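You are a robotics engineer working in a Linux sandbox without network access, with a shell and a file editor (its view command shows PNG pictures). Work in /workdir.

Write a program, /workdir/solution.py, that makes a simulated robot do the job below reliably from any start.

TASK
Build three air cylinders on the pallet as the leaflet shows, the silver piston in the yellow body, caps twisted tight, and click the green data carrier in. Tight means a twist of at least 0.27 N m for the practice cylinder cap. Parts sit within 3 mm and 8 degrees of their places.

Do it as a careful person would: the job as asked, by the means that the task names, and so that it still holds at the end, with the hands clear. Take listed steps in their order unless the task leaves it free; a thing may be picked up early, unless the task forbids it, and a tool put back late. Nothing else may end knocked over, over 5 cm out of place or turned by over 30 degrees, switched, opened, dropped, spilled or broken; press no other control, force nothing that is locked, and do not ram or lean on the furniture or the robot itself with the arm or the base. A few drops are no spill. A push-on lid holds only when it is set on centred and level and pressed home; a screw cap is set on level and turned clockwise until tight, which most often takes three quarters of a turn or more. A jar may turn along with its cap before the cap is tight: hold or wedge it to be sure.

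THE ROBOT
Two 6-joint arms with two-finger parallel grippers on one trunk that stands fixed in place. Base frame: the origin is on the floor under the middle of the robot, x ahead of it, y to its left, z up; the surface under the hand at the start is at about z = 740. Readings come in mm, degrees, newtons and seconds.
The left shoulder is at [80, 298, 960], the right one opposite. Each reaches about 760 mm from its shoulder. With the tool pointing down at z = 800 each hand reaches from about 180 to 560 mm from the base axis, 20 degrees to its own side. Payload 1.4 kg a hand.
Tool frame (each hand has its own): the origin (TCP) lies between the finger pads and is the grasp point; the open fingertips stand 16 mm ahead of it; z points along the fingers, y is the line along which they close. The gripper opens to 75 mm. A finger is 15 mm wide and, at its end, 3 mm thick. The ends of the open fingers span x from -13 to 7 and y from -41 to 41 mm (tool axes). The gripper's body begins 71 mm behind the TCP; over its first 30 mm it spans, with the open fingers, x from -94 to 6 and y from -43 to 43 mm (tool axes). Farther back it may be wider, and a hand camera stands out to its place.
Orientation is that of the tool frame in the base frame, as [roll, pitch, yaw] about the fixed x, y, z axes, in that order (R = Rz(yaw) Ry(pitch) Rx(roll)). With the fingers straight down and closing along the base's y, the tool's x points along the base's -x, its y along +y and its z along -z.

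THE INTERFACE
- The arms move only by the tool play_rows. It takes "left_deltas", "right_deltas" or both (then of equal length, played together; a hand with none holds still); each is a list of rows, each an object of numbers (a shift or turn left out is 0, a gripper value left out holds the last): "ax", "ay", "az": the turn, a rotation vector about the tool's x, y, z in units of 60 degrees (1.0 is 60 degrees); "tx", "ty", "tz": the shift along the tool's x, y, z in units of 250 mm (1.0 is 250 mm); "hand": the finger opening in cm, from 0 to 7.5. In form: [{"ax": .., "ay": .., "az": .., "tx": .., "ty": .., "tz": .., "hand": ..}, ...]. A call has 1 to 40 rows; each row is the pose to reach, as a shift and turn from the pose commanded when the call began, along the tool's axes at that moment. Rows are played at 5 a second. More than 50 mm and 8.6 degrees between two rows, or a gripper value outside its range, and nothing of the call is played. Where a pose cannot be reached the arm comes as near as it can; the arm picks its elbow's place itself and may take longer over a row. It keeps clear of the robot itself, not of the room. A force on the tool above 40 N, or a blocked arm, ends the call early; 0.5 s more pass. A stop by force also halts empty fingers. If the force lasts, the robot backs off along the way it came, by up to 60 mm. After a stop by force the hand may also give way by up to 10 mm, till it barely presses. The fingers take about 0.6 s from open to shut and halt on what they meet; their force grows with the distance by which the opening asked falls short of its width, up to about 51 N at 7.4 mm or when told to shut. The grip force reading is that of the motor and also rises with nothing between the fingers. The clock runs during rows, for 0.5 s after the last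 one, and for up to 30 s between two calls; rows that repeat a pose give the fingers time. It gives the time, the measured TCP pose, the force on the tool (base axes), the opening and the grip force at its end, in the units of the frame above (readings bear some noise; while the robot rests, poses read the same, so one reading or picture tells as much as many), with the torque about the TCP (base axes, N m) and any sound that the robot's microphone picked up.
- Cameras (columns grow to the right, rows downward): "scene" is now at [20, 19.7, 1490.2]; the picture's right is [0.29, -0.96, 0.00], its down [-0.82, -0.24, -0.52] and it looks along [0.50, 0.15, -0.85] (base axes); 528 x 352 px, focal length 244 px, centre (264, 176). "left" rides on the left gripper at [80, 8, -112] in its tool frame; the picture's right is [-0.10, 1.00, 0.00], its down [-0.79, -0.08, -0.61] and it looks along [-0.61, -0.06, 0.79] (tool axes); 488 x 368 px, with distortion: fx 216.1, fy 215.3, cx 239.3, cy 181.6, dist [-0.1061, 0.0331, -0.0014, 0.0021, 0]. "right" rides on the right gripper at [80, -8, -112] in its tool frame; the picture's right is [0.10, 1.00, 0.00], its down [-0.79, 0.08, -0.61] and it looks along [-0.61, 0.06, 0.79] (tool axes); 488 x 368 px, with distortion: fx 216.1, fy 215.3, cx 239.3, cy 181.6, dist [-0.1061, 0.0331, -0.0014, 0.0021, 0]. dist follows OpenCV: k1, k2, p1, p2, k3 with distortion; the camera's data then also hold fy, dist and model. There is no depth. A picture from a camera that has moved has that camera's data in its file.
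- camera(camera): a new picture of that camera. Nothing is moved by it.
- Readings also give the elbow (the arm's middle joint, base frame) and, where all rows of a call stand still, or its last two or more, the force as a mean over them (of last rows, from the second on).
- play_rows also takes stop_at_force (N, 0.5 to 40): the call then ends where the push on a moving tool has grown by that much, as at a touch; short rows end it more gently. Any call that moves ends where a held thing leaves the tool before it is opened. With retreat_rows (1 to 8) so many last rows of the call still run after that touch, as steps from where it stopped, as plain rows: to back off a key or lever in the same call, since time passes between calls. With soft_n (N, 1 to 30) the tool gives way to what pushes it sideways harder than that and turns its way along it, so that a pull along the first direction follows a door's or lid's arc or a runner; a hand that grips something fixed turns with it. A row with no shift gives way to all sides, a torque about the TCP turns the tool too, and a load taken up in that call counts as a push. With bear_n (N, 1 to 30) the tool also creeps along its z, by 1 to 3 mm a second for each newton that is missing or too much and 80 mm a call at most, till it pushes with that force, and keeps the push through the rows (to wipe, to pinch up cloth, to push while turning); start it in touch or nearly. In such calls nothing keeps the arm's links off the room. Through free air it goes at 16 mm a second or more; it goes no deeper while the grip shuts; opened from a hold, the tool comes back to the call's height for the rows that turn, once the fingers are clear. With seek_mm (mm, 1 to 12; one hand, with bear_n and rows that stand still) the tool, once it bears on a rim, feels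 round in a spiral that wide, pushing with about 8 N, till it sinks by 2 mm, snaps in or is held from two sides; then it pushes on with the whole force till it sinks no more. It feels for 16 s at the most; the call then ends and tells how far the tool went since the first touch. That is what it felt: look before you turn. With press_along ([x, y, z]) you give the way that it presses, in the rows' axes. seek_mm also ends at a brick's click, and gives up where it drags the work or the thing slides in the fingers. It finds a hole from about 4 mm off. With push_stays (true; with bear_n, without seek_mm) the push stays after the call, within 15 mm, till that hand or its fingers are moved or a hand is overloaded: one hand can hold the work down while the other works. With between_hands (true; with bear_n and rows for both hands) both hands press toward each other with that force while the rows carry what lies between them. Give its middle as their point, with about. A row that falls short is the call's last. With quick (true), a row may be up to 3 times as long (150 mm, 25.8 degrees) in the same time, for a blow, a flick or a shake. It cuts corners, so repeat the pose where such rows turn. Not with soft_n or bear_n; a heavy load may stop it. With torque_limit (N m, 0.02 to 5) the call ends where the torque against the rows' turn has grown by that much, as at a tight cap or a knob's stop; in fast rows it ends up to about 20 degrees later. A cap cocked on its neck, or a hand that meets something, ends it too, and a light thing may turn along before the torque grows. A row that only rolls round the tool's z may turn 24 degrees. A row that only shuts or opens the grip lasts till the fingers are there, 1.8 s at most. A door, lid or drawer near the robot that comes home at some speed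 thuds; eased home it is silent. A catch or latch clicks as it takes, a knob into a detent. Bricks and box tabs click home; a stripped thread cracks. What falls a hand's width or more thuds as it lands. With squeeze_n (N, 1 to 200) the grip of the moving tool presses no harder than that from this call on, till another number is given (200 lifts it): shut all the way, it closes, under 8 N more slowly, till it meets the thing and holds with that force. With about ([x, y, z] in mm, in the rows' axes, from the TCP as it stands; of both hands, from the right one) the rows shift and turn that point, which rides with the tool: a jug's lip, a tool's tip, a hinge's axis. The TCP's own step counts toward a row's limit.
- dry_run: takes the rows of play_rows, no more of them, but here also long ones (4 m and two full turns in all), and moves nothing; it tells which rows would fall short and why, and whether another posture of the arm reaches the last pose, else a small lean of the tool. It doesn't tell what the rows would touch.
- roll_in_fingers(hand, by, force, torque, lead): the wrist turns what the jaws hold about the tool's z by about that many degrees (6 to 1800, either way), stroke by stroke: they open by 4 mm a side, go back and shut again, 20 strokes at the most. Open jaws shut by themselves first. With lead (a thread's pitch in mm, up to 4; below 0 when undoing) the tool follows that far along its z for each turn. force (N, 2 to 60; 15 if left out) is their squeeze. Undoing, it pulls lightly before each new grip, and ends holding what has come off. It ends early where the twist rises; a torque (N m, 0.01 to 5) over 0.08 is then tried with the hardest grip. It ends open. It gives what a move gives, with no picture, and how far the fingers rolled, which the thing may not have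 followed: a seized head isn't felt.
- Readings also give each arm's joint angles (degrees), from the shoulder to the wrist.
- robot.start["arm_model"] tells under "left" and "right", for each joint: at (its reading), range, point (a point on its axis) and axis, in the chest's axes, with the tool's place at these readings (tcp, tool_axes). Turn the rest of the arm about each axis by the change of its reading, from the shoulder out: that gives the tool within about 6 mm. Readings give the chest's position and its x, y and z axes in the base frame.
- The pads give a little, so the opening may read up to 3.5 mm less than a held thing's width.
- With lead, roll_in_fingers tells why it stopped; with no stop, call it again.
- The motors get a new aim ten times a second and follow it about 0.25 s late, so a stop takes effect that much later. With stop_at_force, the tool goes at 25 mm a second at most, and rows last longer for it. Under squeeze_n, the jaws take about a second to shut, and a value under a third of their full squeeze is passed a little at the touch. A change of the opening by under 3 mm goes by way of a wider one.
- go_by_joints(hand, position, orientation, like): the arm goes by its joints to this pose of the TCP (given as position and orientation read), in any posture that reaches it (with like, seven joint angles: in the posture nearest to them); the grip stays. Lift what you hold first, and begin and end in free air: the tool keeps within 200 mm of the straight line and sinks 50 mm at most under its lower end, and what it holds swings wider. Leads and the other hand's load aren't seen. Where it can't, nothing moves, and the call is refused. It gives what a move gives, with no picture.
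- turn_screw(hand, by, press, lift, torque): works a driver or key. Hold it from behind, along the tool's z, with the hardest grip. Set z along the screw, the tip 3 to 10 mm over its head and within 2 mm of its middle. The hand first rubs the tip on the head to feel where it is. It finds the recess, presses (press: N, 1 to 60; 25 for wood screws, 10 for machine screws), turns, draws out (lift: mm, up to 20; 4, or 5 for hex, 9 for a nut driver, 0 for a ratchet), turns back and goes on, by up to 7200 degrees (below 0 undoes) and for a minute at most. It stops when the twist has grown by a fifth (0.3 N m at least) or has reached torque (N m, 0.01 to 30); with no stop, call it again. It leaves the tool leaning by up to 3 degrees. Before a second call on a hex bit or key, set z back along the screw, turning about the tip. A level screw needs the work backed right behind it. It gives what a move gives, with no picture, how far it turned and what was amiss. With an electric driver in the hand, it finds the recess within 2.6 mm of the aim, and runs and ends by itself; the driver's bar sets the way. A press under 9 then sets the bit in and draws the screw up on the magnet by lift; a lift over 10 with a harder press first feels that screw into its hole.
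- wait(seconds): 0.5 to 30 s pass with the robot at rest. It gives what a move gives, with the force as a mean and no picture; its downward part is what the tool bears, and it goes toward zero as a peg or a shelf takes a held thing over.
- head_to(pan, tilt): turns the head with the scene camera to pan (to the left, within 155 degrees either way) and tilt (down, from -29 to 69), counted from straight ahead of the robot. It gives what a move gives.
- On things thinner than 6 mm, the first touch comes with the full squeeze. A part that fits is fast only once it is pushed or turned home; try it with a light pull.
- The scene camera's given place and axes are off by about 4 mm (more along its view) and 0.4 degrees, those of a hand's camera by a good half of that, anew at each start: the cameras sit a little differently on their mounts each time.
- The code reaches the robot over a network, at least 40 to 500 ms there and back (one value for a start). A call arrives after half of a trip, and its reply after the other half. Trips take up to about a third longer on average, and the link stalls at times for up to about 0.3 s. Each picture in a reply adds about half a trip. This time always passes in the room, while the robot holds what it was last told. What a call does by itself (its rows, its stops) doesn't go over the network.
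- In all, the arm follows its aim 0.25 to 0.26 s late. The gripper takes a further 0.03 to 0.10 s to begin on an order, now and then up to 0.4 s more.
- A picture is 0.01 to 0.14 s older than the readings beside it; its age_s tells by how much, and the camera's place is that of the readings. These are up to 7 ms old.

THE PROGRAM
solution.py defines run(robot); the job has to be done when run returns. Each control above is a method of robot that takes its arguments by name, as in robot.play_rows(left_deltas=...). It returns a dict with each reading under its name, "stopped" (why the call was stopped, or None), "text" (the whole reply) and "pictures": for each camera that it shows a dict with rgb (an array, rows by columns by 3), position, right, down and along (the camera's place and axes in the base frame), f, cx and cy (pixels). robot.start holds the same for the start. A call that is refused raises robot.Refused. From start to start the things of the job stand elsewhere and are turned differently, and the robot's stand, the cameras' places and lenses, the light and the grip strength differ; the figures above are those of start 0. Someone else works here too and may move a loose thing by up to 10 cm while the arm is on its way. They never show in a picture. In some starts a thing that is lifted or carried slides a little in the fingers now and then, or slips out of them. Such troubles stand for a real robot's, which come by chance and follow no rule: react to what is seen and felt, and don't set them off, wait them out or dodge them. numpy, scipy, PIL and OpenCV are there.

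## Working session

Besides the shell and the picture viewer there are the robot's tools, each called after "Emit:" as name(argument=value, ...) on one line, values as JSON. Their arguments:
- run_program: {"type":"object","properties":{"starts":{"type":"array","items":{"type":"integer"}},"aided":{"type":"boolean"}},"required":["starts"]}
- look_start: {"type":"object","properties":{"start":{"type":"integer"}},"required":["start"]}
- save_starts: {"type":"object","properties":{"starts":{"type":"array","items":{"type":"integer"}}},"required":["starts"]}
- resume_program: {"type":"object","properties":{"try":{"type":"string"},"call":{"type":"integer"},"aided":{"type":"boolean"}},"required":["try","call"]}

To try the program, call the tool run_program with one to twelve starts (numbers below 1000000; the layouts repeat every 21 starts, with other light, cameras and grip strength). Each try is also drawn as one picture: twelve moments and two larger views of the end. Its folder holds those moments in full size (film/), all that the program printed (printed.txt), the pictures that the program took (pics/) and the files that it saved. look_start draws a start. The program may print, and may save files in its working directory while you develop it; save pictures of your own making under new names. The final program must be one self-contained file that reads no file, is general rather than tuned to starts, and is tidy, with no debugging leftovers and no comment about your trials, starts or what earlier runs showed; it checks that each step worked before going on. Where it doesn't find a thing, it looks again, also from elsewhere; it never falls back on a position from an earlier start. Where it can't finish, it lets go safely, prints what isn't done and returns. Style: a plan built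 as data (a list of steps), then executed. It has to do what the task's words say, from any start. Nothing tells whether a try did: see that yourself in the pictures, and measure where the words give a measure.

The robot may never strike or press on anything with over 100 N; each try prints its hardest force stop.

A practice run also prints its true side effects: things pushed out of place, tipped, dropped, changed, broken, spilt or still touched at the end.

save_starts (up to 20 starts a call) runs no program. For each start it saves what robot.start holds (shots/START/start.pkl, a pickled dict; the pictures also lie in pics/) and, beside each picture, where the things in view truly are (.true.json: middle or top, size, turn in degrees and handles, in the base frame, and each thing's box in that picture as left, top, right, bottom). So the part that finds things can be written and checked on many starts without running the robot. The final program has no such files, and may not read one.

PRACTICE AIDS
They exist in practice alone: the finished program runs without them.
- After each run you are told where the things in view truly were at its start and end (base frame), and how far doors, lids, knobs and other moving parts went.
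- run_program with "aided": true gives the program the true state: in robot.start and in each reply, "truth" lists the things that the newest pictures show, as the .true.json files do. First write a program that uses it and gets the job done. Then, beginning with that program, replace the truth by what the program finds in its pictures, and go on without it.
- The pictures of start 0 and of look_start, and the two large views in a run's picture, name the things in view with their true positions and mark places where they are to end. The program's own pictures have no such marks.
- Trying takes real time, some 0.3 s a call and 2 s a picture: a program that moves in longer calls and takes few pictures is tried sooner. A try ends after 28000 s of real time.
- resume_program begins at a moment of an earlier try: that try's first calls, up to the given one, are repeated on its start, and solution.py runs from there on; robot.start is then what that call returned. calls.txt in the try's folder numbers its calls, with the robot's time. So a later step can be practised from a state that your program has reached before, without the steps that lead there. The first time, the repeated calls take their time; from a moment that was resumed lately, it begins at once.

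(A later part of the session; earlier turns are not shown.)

Emit:
run_program(starts=[63,66,68,69,70,71], aided=true)

```text
start 63: the program ran to its end; ended at 409 s after 253 calls; force stops 0; side effects: none; picture: runs/030_start63/film.png
truly, at the start (base frame, mm): practice pallet middle [490.0, 135.0, 754.0], turned -90.0 degrees; red practice cylinder body middle [558.0, 531.0, 755.0], turned -24.0 degrees; black practice piston middle [477.0, -264.0, 754.0], turned -2.0 degrees; practice spring middle [374.0, 209.0, 750.0], turned -38.0 degrees; yellow practice cylinder body middle [393.0, 520.0, 755.0], turned -164.0 degrees; silver practice piston middle [608.0, 6.0, 754.0], turned -43.0 degrees; practice spring middle [584.0, 194.0, 750.0], turned 44.0 degrees; white practice cylinder body middle [389.0, 378.0, 755.0], turned 120.0 degrees; black practice piston middle [402.0, -17.0, 754.0], turned 133.0 degrees; practice spring middle [361.0, -37.0, 750.0], turned 171.0 degrees; practice cylinder cap middle [552.0, 461.0, 768.0], turned -90.0 degrees; practice cylinder cap middle [552.0, 385.0, 768.0], turned -90.0 degrees; practice cylinder cap middle [552.0, 309.0, 768.0], turned -90.0 degrees; data carrier middle [361.0, 157.0, 750.0], turned 161.0 degrees; piston and spring board middle [519.0, -116.0, 747.0], turned -88.0 degrees; cylinder shell board middle [510.0, 385.0, 753.0], turned -90.0 degrees
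truly, at the end (base frame, mm): practice pallet middle [490.0, 135.0, 754.0], turned -90.0 degrees; red practice cylinder body middle [503.0, 209.0, 777.0], turned -106.0 degrees; black practice piston middle [477.0, -264.0, 754.0], turned -2.0 degrees; practice spring middle [374.0, 209.0, 750.0], turned -38.0 degrees; yellow practice cylinder body middle [393.0, 520.0, 755.0], turned -164.0 degrees; silver practice piston middle [608.0, 6.0, 754.0], turned -43.0 degrees; practice spring middle [584.0, 194.0, 750.0], turned 44.0 degrees; white practice cylinder body middle [389.0, 378.0, 755.0], turned 120.0 degrees; black practice piston middle [402.0, -17.0, 754.0], turned 133.0 degrees; practice spring middle [361.0, -37.0, 750.0], turned 171.0 degrees; practice cylinder cap middle [503.0, 209.0, 791.0], turned 149.0 degrees; practice cylinder cap middle [552.0, 385.0, 768.0], turned -90.0 degrees; practice cylinder cap middle [552.0, 309.0, 768.0], turned -90.0 degrees; data carrier middle [452.0, 135.0, 772.0], turned 164.0 degrees; cylinder shell board middle [510.0, 385.0, 753.0], turned -90.0 degrees
dy', (379, 376), 4.4), ('yellow body', (383, 519), 4.1), ('red body', (548, 528), 4.0), ('silver piston', (360, 199), 3.0), ('spring', (604, 6), 2.7), ('spring', (351, -38), 2.1), ('spring', (352, -38), 0.4, 'LYING')]
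#53 set_body red cpu 36
  #58 take red body [546.2 532.1 755. ] l yaw+70 tilt25 c2.5 lean 0
  #71   held [ 4.4 -0.1 28.9] w 47.3 q0.65 n20 s1 [-0.2  1.2  0.8] true [553.0, 530.0] z[799.0, 830.0] tilt 1 yaw -24.0 est-true [-10.8   0.4   1.1]
  #71 lead_in l yaw-12 tilt24 c0.6
  #92   foot [-0.9 -0.3  1.5]
  #96   seated [(0.85, 138, 0), (0.85, 138, 3)] true [503.0, 209.0] z[762.0, 792.0] tilt 0 yaw -106.0 est-true [-9.7 -0.8 -0. ]
#96 put_inside cap red cpu 41
  #101 take cap [541.2 460.9 768. ] l yaw+18 tilt15 c0.2 lean 0
  #118   held [ 2.1 -0.  23.2] w 46.8 q0.80 n56 s1 [0.2 0.9 0.4] true [550.0, 460.0] z[801.0, 814.0] tilt 1 yaw -90.0 est-true [-10.9  -0.    0.1]
  #118 lead_in l yaw-12 tilt14 c0.1
  #129   foot [-1.4 -0.3  3.7]
  #133 NOT tracked red body  none true [504.0, 209.0] z[762.0, 792.0] tilt 0 yaw -106.0 est-true [-10.7  -0.8   0.1]
  #133   seated [(0.93, 68, 2), (0.92, 68, 2)] true [504.0, 209.0] z[785.0, 797.0] tilt 0 yaw -121.0 est-true [-10.3  -0.8   0.2]
#133 tighten red cpu 46
  #135 take red cylinder [492.9 208.2 779.6] l yaw-12 tilt10 c0.0 lean 0
  #144   held [ 3.5  0.1 36.3] w 46.8 q0.85 n77 s1 [0.  0.3 0. ] true [501.0, 209.0] z[803.0, 833.0] tilt 1 yaw -106.0 est-true [-10.7  -0.5   0.6]
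  #160 handed over [ 7.8 -0.   7.3] 46.8
  #166 from above [ 0.5  1.  31.7] 61.9 true [382.0, 70.0] z[859.0, 918.0] tilt 34 yaw -138.0 est-true [-9.9 -1.1 -0.3]
  #175 twist 15:0.13 35:0.05 55:0.07 63:0.06 71:0.14 79:0.35 87:0.39 95:0.75 w 46.3 True
  #185 from above [-0.   1.  20.1] 62.4 true [381.0, 68.0] z[852.0, 912.0] tilt 36 yaw -138.0 est-true [-10.9  -1.7  -0.5]
  #188 lead_in l yaw-12 tilt9 c0.0
  #200   foot [-1.6 -0.1  3.8]
  #204   seated [(0.8, 86, 1), (0.83, 87, 3)] true [503.0, 209.0] z[762.0, 792.0] tilt 0 yaw -106.0 est-true [-9.9 -0.4 -0. ]
#204 click_carrier cpu 52
  #209 take carrier [350.4 156.3 750. ] l yaw-26 tilt10 c0.0 lean 0
  #223   held [ 0.5 -0.  27.6] w 18.7 q0.85 n76 s1 [ 0.2  0.4 -0.3] true [361.0, 157.0] z[807.0, 827.0] tilt 0 yaw 161.0 est-true [-10.9  -0.9   0.2]
  #223 lead_in l yaw-23 tilt8 c0.0
  #243   foot [-0.1 -0.1  6.6]
  #247 heard snap
  #251   seated [(0.94, 73, 0), (0.94, 73, 1)] true [452.0, 135.0] z[762.0, 782.0] tilt 1 yaw 164.0 est-true [-9.9 -0.8 -0. ]
calls 254 pictures 63 cpu 57

start 66: the program ran to its end; ended at 372 s after 280 calls; force stops 0; side effects: none; picture: runs/030_start66/film.png
truly, at the start (base frame, mm): practice pallet middle [493.0, 73.0, 754.0], turned -90.0 degrees; red practice cylinder body middle [570.0, 502.0, 755.0], turned 139.0 degrees; black practice piston middle [402.0, -234.0, 754.0], turned -65.0 degrees; practice spring middle [516.0, -306.0, 750.0], turned 23.0 degrees; yellow practice cylinder body middle [390.0, 423.0, 755.0], turned 60.0 degrees; silver practice piston middle [635.0, -163.0, 754.0], turned 60.0 degrees; practice spring middle [370.0, -15.0, 750.0], turned 28.0 degrees; white practice cylinder body middle [658.0, 376.0, 755.0], turned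 46.0 degrees; black practice piston middle [444.0, -280.0, 754.0], turned 72.0 degrees; practice spring middle [393.0, 70.0, 750.0], turned 173.0 degrees; practice cylinder cap middle [558.0, 416.0, 768.0], turned -89.0 degrees; practice cylinder cap middle [560.0, 340.0, 768.0], turned -89.0 degrees; practice cylinder cap middle [562.0, 264.0, 768.0], turned -89.0 degrees; data carrier middle [604.0, -205.0, 750.0], turned -91.0 degrees; piston and spring board middle [510.0, -155.0, 747.0], turned -90.0 degrees; cylinder shell board middle [518.0, 339.0, 753.0], turned -89.0 degrees
truly, at the end (base frame, mm): practice pallet middle [493.0, 73.0, 754.0], turned -90.0 degrees; red practice cylinder body middle [507.0, 147.0, 777.0], turned 96.0 degrees; black practice piston middle [402.0, -234.0, 754.0], turned -65.0 degrees; practice spring middle [516.0, -306.0, 750.0], turned 23.0 degrees; yellow practice cylinder body middle [390.0, 423.0, 755.0], turned 60.0 degrees; silver practice piston middle [635.0, -163.0, 754.0], turned 60.0 degrees; white practice cylinder body middle [658.0, 376.0, 755.0], turned 46.0 degrees; black practice piston middle [444.0, -280.0, 754.0], turned 72.0 degrees; practice spring middle [393.0, 70.0, 750.0], turned 173.0 degrees; practice cylinder cap middle [507.0, 147.0, 791.0], turned 148.0 degrees; practice cylinder cap middle [560.0, 340.0, 768.0], turned -89.0 degrees; practice cylinder cap middle [562.0, 264.0, 768.0], turned -89.0 degrees; data carrier middle [455.0, 73.0, 772.0], turned -57.0 degrees; cylinder shell board middle [518.0, 339.0, 753.0], turned -89.0 degrees
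ck piston', (440, -278), 5.1), ('carrier', (599, -203), 4.7), ('spring', (388, 71), 4.6), ('yellow body', (383, 425), 4.4), ('red body', (559, 504), 3.7), ('spring', (513, -304), 2.6), ('white body', (645, 380), 2.2), ('silver piston', (631, -160), 2.1), ('silver piston', (370, -15), 1.7), ('silver piston', (631, -160), 0.6), ('white body', (390, 426), 0.5)]
#53 set_body red cpu 45
  #58 take red body [562.6 506.2 755. ] l yaw+22 tilt25 c1.2 lean 0
  #78   held [ 4.3 -0.  25.4] w 47.0 q0.70 n17 s2 [1.7 0.2 0.8] true [570.0, 501.0] z[804.0, 834.0] tilt 0 yaw 139.0 est-true [-7.2  4.9 -0.6]
  #78 lead_in l yaw-19 tilt24 c0.5
  #94   foot [-0.6 -0.4  4.6]
  #98   seated [(0.82, 138, 0), (0.82, 138, 3)] true [508.0, 147.0] z[762.0, 792.0] tilt 0 yaw 97.0 est-true [-6.7  2.2 -0.1]
#98 put_inside cap red cpu 50
  #103 take cap [550.4 417.9 767.9] l yaw+14 tilt15 c0.2 lean 0
  #112   held [ 1.9 -0.  23.3] w 46.8 q0.84 n69 s0 [ 0.4 -0.1  0.1] true [556.0, 416.0] z[803.0, 816.0] tilt 1 yaw -89.0 est-true [-7.8  2.2 -0.3]
  #112 lead_in l yaw-19 tilt14 c0.1
  #124   foot [-0.3  0.3  5.7]
  #128   seated [(0.92, 68, 0), (0.92, 68, 3)] true [508.0, 147.0] z[785.0, 797.0] tilt 0 yaw -122.0 est-true [-6.7  2.1  0. ]
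#128 tighten red cpu 55
  #130 take red cylinder [501.2 149.3 779.5] l yaw-19 tilt10 c0.0 lean 0
  #141   held [ 4.7 -0.  35.8] w 46.8 q0.82 n52 s0 [0.1 0.1 0.2] true [508.0, 147.0] z[806.0, 836.0] tilt 1 yaw 96.0 est-true [-7.3  2.7  0.1]
  #158 handed over [9.2 0.  7. ] 46.8
  #166 from above [ 0.2  0.2 31.3] 61.8 true [382.0, 67.0] z[862.0, 918.0] tilt 35 yaw 77.0 est-true [-6.5  1.5 -0.7]
  #175 twist 15:0.08 35:0.01 55:0.11 63:0.04 71:0.28 79:0.26 87:0.38 95:0.85 w 46.5 True
  #184 from above [ 1.5 -0.8 21.2] 62.5 true [381.0, 65.0] z[857.0, 913.0] tilt 36 yaw 77.0 est-true [-7.3  1.4 -0.3]
  #187 lead_in l yaw-19 tilt10 c0.0
  #213   foot [-1.   0.3  1.2]
  #217   seated [(0.8, 87, 2), (0.82, 88, 3)] true [507.0, 147.0] z[762.0, 792.0] tilt 0 yaw 96.0 est-true [-6.8  2.2 -0.1]
#217 click_carrier cpu 63
  #223 take carrier [ 599.3 -202.4  750. ] r yaw+10 tilt25 c4.4 lean 0
  #233   held [ 6.6 -0.  27.7] w 18.5 q0.91 n65 s1 [-0.5 -0.1 -0.5] true [605.0, -204.0] z[802.0, 822.0] tilt 1 yaw -91.0 est-true [-4.7  2.9  0.4]
  #233 lead_in r yaw+44 tilt25 c0.6
  #271   foot [ 0.1 -0.1  7.1]
  #274 heard snap
  #278   seated [(0.91, 73, 0), (0.92, 73, 3)] true [455.0, 73.0] z[762.0, 782.0] tilt 0 yaw -57.0 est-true [-6.2  2.5 -0. ]
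calls 281 pictures 65 cpu 68

start 68: the program ran to its end; ended at 485 s after 301 calls; force stops 0; side effects: none; picture: runs/030_start68/film.png
truly, at the start (base frame, mm): practice pallet middle [503.0, 45.0, 754.0], turned -89.0 degrees; red practice cylinder body middle [468.0, 209.0, 766.0], turned 0.0 degrees; black practice piston middle [418.0, -172.0, 754.0], turned -67.0 degrees; practice spring middle [614.0, -134.0, 750.0], turned -55.0 degrees; yellow practice cylinder body middle [368.0, 365.0, 755.0], turned 64.0 degrees; silver practice piston middle [601.0, -212.0, 754.0], turned -19.0 degrees; practice spring middle [608.0, 8.0, 750.0], turned -50.0 degrees; white practice cylinder body middle [439.0, 453.0, 755.0], turned 39.0 degrees; black practice piston middle [639.0, -222.0, 754.0], turned 179.0 degrees; practice spring middle [452.0, -322.0, 750.0], turned -47.0 degrees; practice cylinder cap middle [552.0, 361.0, 768.0], turned -90.0 degrees; practice cylinder cap middle [552.0, 285.0, 768.0], turned -90.0 degrees; practice cylinder cap middle [552.0, 209.0, 768.0], turned -90.0 degrees; data carrier middle [383.0, -70.0, 750.0], turned -20.0 degrees; piston and spring board middle [510.0, -205.0, 747.0], turned -90.0 degrees; cylinder shell board middle [510.0, 285.0, 753.0], turned -90.0 degrees
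truly, at the end (base frame, mm): practice pallet middle [503.0, 45.0, 754.0], turned -89.0 degrees; red practice cylinder body middle [515.0, 119.0, 777.0], turned 3.0 degrees; black practice piston middle [418.0, -172.0, 754.0], turned -67.0 degrees; yellow practice cylinder body middle [368.0, 365.0, 755.0], turned 64.0 degrees; silver practice piston middle [601.0, -212.0, 754.0], turned -19.0 degrees; white practice cylinder body middle [439.0, 453.0, 755.0], turned 39.0 degrees; black practice piston middle [639.0, -222.0, 754.0], turned 179.0 degrees; practice spring middle [452.0, -322.0, 750.0], turned -47.0 degrees; practice cylinder cap middle [515.0, 119.0, 791.0], turned 133.0 degrees; practice cylinder cap middle [552.0, 285.0, 768.0], turned -90.0 degrees; practice cylinder cap middle [552.0, 209.0, 768.0], turned -90.0 degrees; data carrier middle [465.0, 44.0, 772.0], turned -3.0 degrees; cylinder shell board middle [510.0, 285.0, 753.0], turned -90.0 degrees; piston and spring board middle [510.0, -205.0, 747.0], turned -90.0 degrees
, (428, 472), 0.5), ('spring', (441, 444), 0.4, 'LYING'), ('black piston', (413, -169), 0.4), ('silver piston', (666, 620), 0.4)]
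#53 set_body red cpu 43
  #58 take red body [461.4 209.5 765.6] l yaw-43 tilt10 c1.5 lean 0
  #67   held [ 4.9  0.  31.2] w 46.9 q0.87 n81 s0 [ 0.2  0.1 -0.3] true [468.0, 209.0] z[807.0, 837.0] tilt 0 yaw 0.0 est-true [-6.4  0.6 -0.5]
  #67 lead_in l yaw-37 tilt9 c0.7
  #123   foot [-0.6  0.6  1.4]
  #127   seated [(0.91, 118, 0), (0.91, 118, 2)] true [515.0, 119.0] z[762.0, 792.0] tilt 0 yaw 5.0 est-true [-6.8  0.1 -0. ]
#127 put_inside cap red cpu 52
  #132 take cap [546.5 360.6 768.2] l yaw+7 tilt15 c0.6 lean 0
  #146   held [ 1.1 -0.  21.8] w 46.6 q0.89 n72 s3 [1.2 0.4 0.3] true [549.0, 361.0] z[799.0, 812.0] tilt 1 yaw -90.0 est-true [-6.1 -0.5 -0.2]
  #146 lead_in l yaw-37 tilt14 c0.5
  #161   foot [-1.1  0.5  3.4]
  #165 NOT tracked red body  none true [515.0, 119.0] z[762.0, 792.0] tilt 0 yaw 5.0 est-true [-6.8  0.1  0. ]
  #165   seated [(0.92, 59, 1), (0.93, 59, 2)] true [515.0, 119.0] z[785.0, 797.0] tilt 0 yaw -135.0 est-true [-6.6 -0.1  0.1]
#165 tighten red cpu 57
  #167 take red cylinder [508.1 119.1 779.5] l yaw-37 tilt10 c0.9 lean 0
  #176   SLID red cylinder [1.  0.2 2.8] q0.93 n79 s1 [ 0.1 -2.5  1.6] true [516.0, 119.0] z[802.0, 832.0] tilt 0 yaw 4.0 est-true [-7.2  0.8  0.8]
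  #176   held [ 3.7  0.2 40.4] w 46.9 q0.77 n28 s1 [ 0.2 -0.1 -0.4] true [516.0, 119.0] z[802.0, 832.0] tilt 0 yaw 4.0 est-true [-6.9  0.6  1. ]
  #194 handed over [ 9.7 -0.1  7.8] 46.4
  #220 from above [ 0.   0.8 31.4] 61.8 true [381.0, 65.0] z[858.0, 919.0] tilt 34 yaw -4.0 est-true [-7.4  1.1  0.2]
  #229 twist 15:0.07 35:0.14 55:0.06 63:0.09 71:0.16 79:0.36 87:0.36 95:0.98 w 46.4 True
  #241 from above [ 1.3 -1.1 20.5] 61.6 true [380.0, 64.0] z[855.0, 915.0] tilt 34 yaw -4.0 est-true [-7.5  1.2  0.1]
  #244 lead_in l yaw-37 tilt10 c0.4
  #261   foot [-1.4  0.6  1.3]
  #265   seated [(0.79, 77, 1), (0.81, 75, 2)] true [515.0, 119.0] z[762.0, 792.0] tilt 0 yaw 3.0 est-true [-6.6 -0.3  0. ]
#265 click_carrier cpu 64
  #270 take carrier [375.5 -69.6 750. ] l yaw-50 tilt10 c0.0 lean 0
  #280   held [ 2.5 -0.1 30.3] w 18.7 none true [382.0, -69.0] z[804.0, 824.0] tilt 1 yaw -20.0 est-true [-7.   0.1  0.1]
  #280 lead_in l yaw-33 tilt9 c0.0
  #292   foot [ 0.7 -0.7  8.2]
  #295 heard snap
  #299   seated [(0.94, 73, 0), (0.94, 73, 2)] true [465.0, 44.0] z[762.0, 782.0] tilt 1 yaw -3.0 est-true [-6.9  0.  -0. ]
calls 302 pictures 64 cpu 73

start 69: the program ran to its end; ended at 431 s after 315 calls; force stops 0; side effects: none; picture: runs/030_start69/film.png
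truly, at the start (base frame, mm): practice pallet middle [532.0, 77.0, 754.0], turned 4.0 degrees; red practice cylinder body middle [509.0, 191.0, 755.0], turned 12.0 degrees; black practice piston middle [442.0, -163.0, 754.0], turned 178.0 degrees; practice spring middle [430.0, -99.0, 750.0], turned 91.0 degrees; yellow practice cylinder body middle [616.0, 495.0, 755.0], turned 13.0 degrees; practice spring middle [443.0, -250.0, 750.0], turned 69.0 degrees; white practice cylinder body middle [417.0, 254.0, 755.0], turned -3.0 degrees; black practice piston middle [418.0, -123.0, 754.0], turned -20.0 degrees; practice spring middle [433.0, -294.0, 750.0], turned -1.0 degrees; practice cylinder cap middle [602.0, 411.0, 768.0], turned -90.0 degrees; practice cylinder cap middle [602.0, 335.0, 768.0], turned -90.0 degrees; practice cylinder cap middle [602.0, 259.0, 768.0], turned -90.0 degrees; data carrier middle [674.0, -214.0, 750.0], turned 75.0 degrees; cylinder shell board middle [560.0, 335.0, 753.0], turned -90.0 degrees
truly, at the end (base frame, mm): practice pallet middle [532.0, 77.0, 754.0], turned 4.0 degrees; red practice cylinder body middle [457.0, 86.0, 777.0], turned 57.0 degrees; black practice piston middle [442.0, -163.0, 754.0], turned 178.0 degrees; practice spring middle [430.0, -99.0, 750.0], turned 91.0 degrees; yellow practice cylinder body middle [616.0, 495.0, 755.0], turned 13.0 degrees; silver practice piston middle [596.0, -291.0, 754.0], turned -66.0 degrees; practice spring middle [443.0, -250.0, 750.0], turned 69.0 degrees; white practice cylinder body middle [417.0, 254.0, 755.0], turned -3.0 degrees; black practice piston middle [418.0, -123.0, 754.0], turned -20.0 degrees; practice spring middle [433.0, -294.0, 750.0],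 turned -1.0 degrees; practice cylinder cap middle [602.0, 411.0, 768.0], turned -90.0 degrees; practice cylinder cap middle [602.0, 335.0, 768.0], turned -90.0 degrees; practice cylinder cap middle [457.0, 86.0, 791.0], turned 154.0 degrees; cylinder shell board middle [560.0, 335.0, 753.0], turned -90.0 degrees
 (599, 259), 4.3), ('white body', (413, 254), 4.2), ('spring', (430, -292), 3.3), ('yellow body', (611, 495), 3.2), ('silver piston', (593, -291), 2.8), ('carrier', (670, -214), 2.7), ('spring', (426, -99), 2.6, 'LYING'), ('white body', (394, 248), 0.4), ('silver piston', (585, 348), 0.2), ('black piston', (402, 228), 0.2), ('spring', (719, 687), 0.2, 'LYING')]
#53 set_body red cpu 36
  #58 take red body [505.1 191.2 755. ] l yaw-74 tilt10 c1.5 lean 0
  #74   held [ 3.5  0.1 29.1] w 47.2 q0.71 n54 s0 [ 0.2  0.  -0.3] true [505.0, 191.0] z[802.0, 832.0] tilt 1 yaw 11.0 est-true [-3.8  0.5  0.3]
  #74 lead_in l yaw-29 tilt10 c0.0
  #98   foot [-0.6  0.4  4.4]
  #102   seated [(0.84, 139, 0), (0.85, 140, 2)] true [458.0, 86.0] z[762.0, 792.0] tilt 0 yaw 57.0 est-true [-4.1 -0.1 -0. ]
#102 put_inside cap red cpu 43
  #107 take cap [597.7 260.1 768.1] l yaw-4 tilt25 c1.2 lean 0
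  #130   held [ 0.3 -0.  16.8] w 46.9 q0.73 n55 s3 [ 0.7 -0.  -0.7] true [601.0, 260.0] z[803.0, 817.0] tilt 1 yaw -90.0 est-true [-3.9  0.8  0.3]
  #130 lead_in l yaw-29 tilt23 c0.5
  #151   foot [-0.2  0.2  6.8]
  #155   seated [(0.88, 68, 1), (0.89, 68, 3)] true [458.0, 85.0] z[785.0, 797.0] tilt 0 yaw -116.0 est-true [-4.   0.6  0.1]
#155 tighten red cpu 50
  #157 take red cylinder [453.7  86.2 779.6] l yaw-28 tilt10 c0.0 lean 0
  #174   held [ 4.5 -0.1 36.7] w 46.9 q0.80 n57 s1 [ 0.2  0.5 -0. ] true [457.0, 87.0] z[803.0, 834.0] tilt 1 yaw 57.0 est-true [-3.9  0.5 -0.3]
  #192 handed over [7.3 0.  7.7] 46.9
  #212 from above [ 0.3 -0.1 31.9] 62.0 true [375.0, 69.0] z[864.0, 923.0] tilt 34 yaw 42.0 est-true [-3.3  1.1 -0.5]
  #221 twist 15:0.05 35:0.02 55:0.01 63:0.07 71:0.25 79:0.31 87:0.27 95:0.91 w 46.5 True
  #232 from above [ 0.4 -0.2 20.3] 62.4 true [374.0, 67.0] z[859.0, 919.0] tilt 35 yaw 41.0 est-true [-3.8  0.1 -0.3]
  #235 lead_in l yaw-28 tilt10 c0.0
  #257   foot [-0.8  0.3  1.7]
  #261   seated [(0.79, 87, 1), (0.81, 89, 3)] true [457.0, 86.0] z[762.0, 792.0] tilt 0 yaw 57.0 est-true [-3.8  0.5 -0.1]
#261 click_carrier cpu 58
  #267 take carrier [ 670.9 -212.9  750. ] r yaw+8 tilt35 c5.1 lean 0
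  #277   held [ 9.7  0.  25.7] w 18.8 q0.91 n43 s1 [ 0.3  0.8 -0.1] true [671.0, -215.0] z[797.0, 817.0] tilt 1 yaw 75.0 est-true [-2.   1.1  0.4]
  #277 lead_in r yaw+36 tilt34 c1.5
  #306   foot [0.3 0.4 6.5]
  #309 heard snap
  #313   seated [(0.89, 73, 1), (0.9, 73, 3)] true [535.0, 39.0] z[762.0, 782.0] tilt 1 yaw 102.0 est-true [-3.2  0.8 -0. ]
calls 316 pictures 67 cpu 62

start 70: the program ran to its end; ended at 392 s after 284 calls; force stops 0; side effects: none; picture: runs/030_start70/film.png
truly, at the start (base frame, mm): practice pallet middle [370.0, 96.0, 754.0], turned 177.0 degrees; red practice cylinder body middle [366.0, 298.0, 755.0], turned 46.0 degrees; black practice piston middle [616.0, 50.0, 754.0], turned -87.0 degrees; practice spring middle [378.0, -106.0, 750.0], turned 88.0 degrees; yellow practice cylinder body middle [648.0, 431.0, 755.0], turned -134.0 degrees; silver practice piston middle [515.0, 69.0, 754.0], turned 172.0 degrees; white practice cylinder body middle [595.0, 528.0, 755.0], turned -100.0 degrees; black practice piston middle [401.0, -148.0, 754.0], turned -48.0 degrees; practice spring middle [419.0, -41.0, 750.0], turned 151.0 degrees; practice cylinder cap middle [554.0, 452.0, 768.0], turned -91.0 degrees; practice cylinder cap middle [553.0, 376.0, 768.0], turned -91.0 degrees; practice cylinder cap middle [551.0, 300.0, 768.0], turned -91.0 degrees; data carrier middle [563.0, 130.0, 750.0], turned -112.0 degrees; piston and spring board middle [510.0, -105.0, 747.0], turned -90.0 degrees; cylinder shell board middle [511.0, 377.0, 753.0], turned -91.0 degrees
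truly, at the end (base frame, mm): practice pallet middle [370.0, 96.0, 754.0], turned 177.0 degrees; red practice cylinder body middle [443.0, 78.0, 777.0], turned 18.0 degrees; black practice piston middle [616.0, 50.0, 754.0], turned -87.0 degrees; practice spring middle [378.0, -106.0, 750.0], turned 88.0 degrees; yellow practice cylinder body middle [648.0, 431.0, 755.0], turned -134.0 degrees; silver practice piston middle [515.0, 69.0, 754.0], turned 172.0 degrees; practice spring middle [613.0, 198.0, 750.0], turned -172.0 degrees; white practice cylinder body middle [595.0, 528.0, 755.0], turned -100.0 degrees; black practice piston middle [401.0, -148.0, 754.0], turned -48.0 degrees; practice spring middle [419.0, -41.0, 750.0], turned 151.0 degrees; practice cylinder cap middle [554.0, 452.0, 768.0], turned -91.0 degrees; practice cylinder cap middle [443.0, 78.0, 791.0], turned 144.0 degrees; practice cylinder cap middle [551.0, 300.0, 768.0], turned -91.0 degrees; data carrier middle [372.0, 133.0, 772.0], turned -122.0 degrees; cylinder shell board middle [511.0, 377.0, 753.0], turned -91.0 degrees
, 4.8), ('black piston', (402, -147), 4.4), ('black piston', (615, 52), 4.3), ('silver piston', (515, 71), 3.8), ('spring', (378, -105), 3.7, 'LYING'), ('yellow body', (645, 435), 3.6), ('spring', (612, 199), 3.0), ('spring', (419, -41), 2.5), ('white body', (593, 531), 1.8)]
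#53 set_body red cpu 35
  #58 take red body [364.5 299.3 755. ] l yaw-0 tilt10 c0.0 lean 0
  #67   held [ 2.4  0.1 31.1] w 46.8 q0.65 n107 s3 [ 0.6  0.5 -0.8] true [366.0, 298.0] z[806.0, 837.0] tilt 0 yaw 46.0 est-true [-1.5  1.2 -0.8]
  #67 lead_in l yaw-30 tilt9 c0.0
  #125   foot [-1.   0.7  3.7]
  #129   seated [(0.8, 139, 1), (0.81, 139, 3)] true [443.0, 79.0] z[762.0, 792.0] tilt 0 yaw 17.0 est-true [ 0.1 -0.5 -0.1]
#129 put_inside cap red cpu 49
  #135 take cap [551.5 377.2 767.8] l yaw+9 tilt15 c0.2 lean 0
  #147   held [ 3.1  0.  23.2] w 46.8 q0.78 n86 s2 [0.6 0.1 0.7] true [550.0, 375.0] z[799.0, 811.0] tilt 1 yaw -91.0 est-true [-1.5  1.8 -0.7]
  #147 lead_in l yaw-30 tilt15 c0.1
  #161   foot [-2.3  0.5  2.9]
  #165 NOT tracked red body  none true [442.0, 78.0] z[762.0, 792.0] tilt 0 yaw 18.0 est-true [ 1.1  0.5 -0. ]
  #165   seated [(0.88, 68, 2), (0.89, 68, 4)] true [442.0, 78.0] z[785.0, 797.0] tilt 0 yaw -125.0 est-true [ 0.8  0.2 -0.1]
#165 tighten red cpu 53
  #167 take red cylinder [443.3  78.6 779.5] l yaw-30 tilt10 c0.0 lean 0
  #176   held [ 5.  -0.  37.1] w 46.8 q0.77 n13 s1 [-0.1  0.1  0.4] true [443.0, 79.0] z[804.0, 835.0] tilt 0 yaw 18.0 est-true [ 0.1 -0.3 -0.2]
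  #192 handed over [ 9.9 -0.   7. ] 46.5
  #204 from above [ 1.5 -0.4 31.8] 61.7 true [374.0, 69.0] z[861.0, 923.0] tilt 34 yaw 3.0 est-true [ 0.8  0.1 -1.1]
  #213 twist 15:0.02 35:0.10 55:0.03 63:0.08 71:0.16 79:0.30 87:0.44 95:0.89 w 46.8 True
  #222 from above [ 1.5  0.3 20. ] 61.7 true [373.0, 68.0] z[855.0, 918.0] tilt 35 yaw 2.0 est-true [ 0.5 -1.8 -0.7]
  #225 lead_in l yaw-30 tilt10 c0.0
  #242   foot [-1.3  0.3  4.1]
  #246   seated [(0.78, 87, 2), (0.8, 87, 4)] true [443.0, 78.0] z[762.0, 792.0] tilt 0 yaw 18.0 est-true [-0.   0.3 -0.1]
#246 click_carrier cpu 60
  #251 take carrier [563.1 130.7 750. ] l yaw-19 tilt20 c0.8 lean 0
  #263   held [ 5.1 -0.  29.1] w 18.6 none true [561.0, 130.0] z[803.0, 823.0] tilt 1 yaw -112.0 est-true [ 0.6 -0.2 -0.5]
  #263 lead_in l yaw-28 tilt19 c0.3
  #275   foot [ 0.2 -0.   4.9]
  #278 heard snap
  #282   seated [(0.86, 73, 0), (0.87, 73, 2)] true [372.0, 133.0] z[762.0, 782.0] tilt 1 yaw -122.0 est-true [ 0.4  0.4 -0. ]
calls 285 pictures 65 cpu 64

start 71: the program ran to its end; ended at 463 s after 293 calls; force stops 0; side effects: none; picture: runs/030_start71/film.png
truly, at the start (base frame, mm): practice pallet middle [470.0, 75.0, 754.0], turned 176.0 degrees; red practice cylinder body middle [649.0, 341.0, 755.0], turned -34.0 degrees; black practice piston middle [444.0, -297.0, 754.0], turned 18.0 degrees; practice spring middle [617.0, 19.0, 750.0], turned -72.0 degrees; yellow practice cylinder body middle [370.0, 302.0, 755.0], turned -178.0 degrees; silver practice piston middle [360.0, -66.0, 754.0], turned 44.0 degrees; practice spring middle [512.0, -348.0, 750.0], turned -100.0 degrees; white practice cylinder body middle [371.0, 228.0, 755.0], turned -37.0 degrees; black practice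 piston middle [401.0, -108.0, 754.0], turned -22.0 degrees; practice cylinder cap middle [584.0, 387.0, 768.0], turned -97.0 degrees; practice cylinder cap middle [575.0, 312.0, 768.0], turned -97.0 degrees; practice cylinder cap middle [566.0, 236.0, 768.0], turned -97.0 degrees; data carrier middle [461.0, -360.0, 750.0], turned -104.0 degrees; piston and spring board middle [533.0, -191.0, 747.0], turned -94.0 degrees; cylinder shell board middle [533.0, 317.0, 753.0], turned -97.0 degrees
truly, at the end (base frame, mm): practice pallet middle [469.0, 75.0, 754.0], turned 176.0 degrees; red practice cylinder body middle [542.0, 57.0, 777.0], turned -63.0 degrees; black practice piston middle [444.0, -297.0, 754.0], turned 18.0 degrees; practice spring middle [617.0, 19.0, 750.0], turned -72.0 degrees; yellow practice cylinder body middle [370.0, 302.0, 755.0], turned -178.0 degrees; silver practice piston middle [360.0, -66.0, 754.0], turned 44.0 degrees; practice spring middle [512.0, -348.0, 750.0], turned -100.0 degrees; white practice cylinder body middle [371.0, 228.0, 755.0], turned -37.0 degrees; black practice piston middle [401.0, -108.0, 754.0], turned -22.0 degrees; practice spring middle [558.0, -335.0, 750.0], turned 25.0 degrees; practice cylinder cap middle [584.0, 387.0, 768.0], turned -97.0 degrees; practice cylinder cap middle [542.0, 57.0, 791.0], turned 147.0 degrees; practice cylinder cap middle [566.0, 236.0, 768.0], turned -97.0 degrees; data carrier middle [472.0, 113.0, 772.0], turned -53.0 degrees; cylinder shell board middle [533.0, 317.0, 753.0], turned -97.0 degrees
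33), 4.1), ('black piston', (445, -294), 4.1), ('carrier', (462, -357), 3.4), ('silver piston', (363, -64), 3.2), ('spring', (619, 21), 2.4), ('red body', (651, 342), 2.2)]
#53 set_body red cpu 37
  #58 take red body [650.1 343.1 755. ] l yaw+4 tilt30 c3.0 lean 0
  #79   held [ 2.1  0.  23.8] w 47.0 q0.49 n15 s0 [ 0.4 -0.3 -0.4] true [647.0, 340.0] z[796.0, 827.0] tilt 1 yaw -34.0 est-true [0.6 2.5 0.3]
  #79 lead_in l yaw-27 tilt29 c1.0
  #94   foot [-0.8  0.6  2.2]
  #98   seated [(0.73, 138, 0), (0.74, 138, 4)] true [542.0, 57.0] z[762.0, 792.0] tilt 0 yaw -64.0 est-true [ 1.7  1.6 -0.1]
#98 put_inside cap red cpu 44
  #103 take cap [576.6 313.2 767.9] l yaw+1 tilt25 c1.2 lean 0
  #115   held [ 4.3 -0.  21.8] w 46.8 q0.74 n70 s2 [ 0.7 -0.2  0.4] true [574.0, 312.0] z[804.0, 817.0] tilt 1 yaw -97.0 est-true [ 1.3  1.7 -0.2]
  #115 lead_in l yaw-27 tilt24 c0.6
  #130   foot [-1.4  0.4  3. ]
  #134   seated [(0.89, 68, 2), (0.9, 68, 4)] true [543.0, 57.0] z[785.0, 797.0] tilt 0 yaw -124.0 est-true [ 1.2  1.5 -0. ]
#134 tighten red cpu 49
  #136 take red cylinder [543.3  58.8 779.5] l yaw-27 tilt25 c1.2 lean 0
  #145   held [ 9.6 -0.1 35.9] w 46.8 none true [541.0, 58.0] z[803.0, 834.0] tilt 1 yaw -64.0 est-true [0.5 2.5 0.7]
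  #161 handed over [10.  -0.   7.6] 46.8
  #171 from above [ 1.   0.9 30.8] 61.9 true [372.0, 67.0] z[854.0, 917.0] tilt 35 yaw -72.0 est-true [ 1.8  1.6 -1.5]
  #180 twist 15:0.15 35:0.06 55:0.06 63:0.04 71:0.26 79:0.28 87:0.41 95:0.86 w 46.6 True
  #189 from above [ 2.5 -1.2 21.2] 61.7 true [370.0, 66.0] z[849.0, 913.0] tilt 36 yaw -72.0 est-true [0.4 1.2 0.3]
  #192 lead_in l yaw-27 tilt25 c0.6
  #210   foot [0.  0.6 5.3]
  #214   seated [(0.84, 86, 1), (0.85, 86, 3)] true [542.0, 57.0] z[762.0, 792.0] tilt 0 yaw -63.0 est-true [ 1.2  1.9 -0.1]
#214 click_carrier cpu 57
  #220 take carrier [ 462.7 -358.2  750. ] r yaw-8 tilt30 c3.6 lean 0
  #230   held [ 7.7  0.  26. ] w 18.7 q0.85 n190 s2 [-1.   0.1  0.3] true [459.0, -359.0] z[806.0, 826.0] tilt 1 yaw -105.0 est-true [ 2.7  2.1 -0.1]
  #230 lead_in r yaw+45 tilt29 c2.2
  #251   foot [0.4 1.  9.1]
click_carrier - the right arm stopped in row 3 (right hand): the arm was blocked; the commanded pose is now the measured one
#259 click_carrier cpu 61
  #259 lead_in r yaw+45 tilt30 c2.2
  #283   foot [-0.5 -0.7  4.1]
  #286 heard snap
  #290   seated [(0.82, 73, 1), (0.84, 73, 4)] true [472.0, 113.0] z[762.0, 782.0] tilt 1 yaw -53.0 est-true [ 1.2  2.6 -0. ]
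calls 294 pictures 69 cpu 62
```

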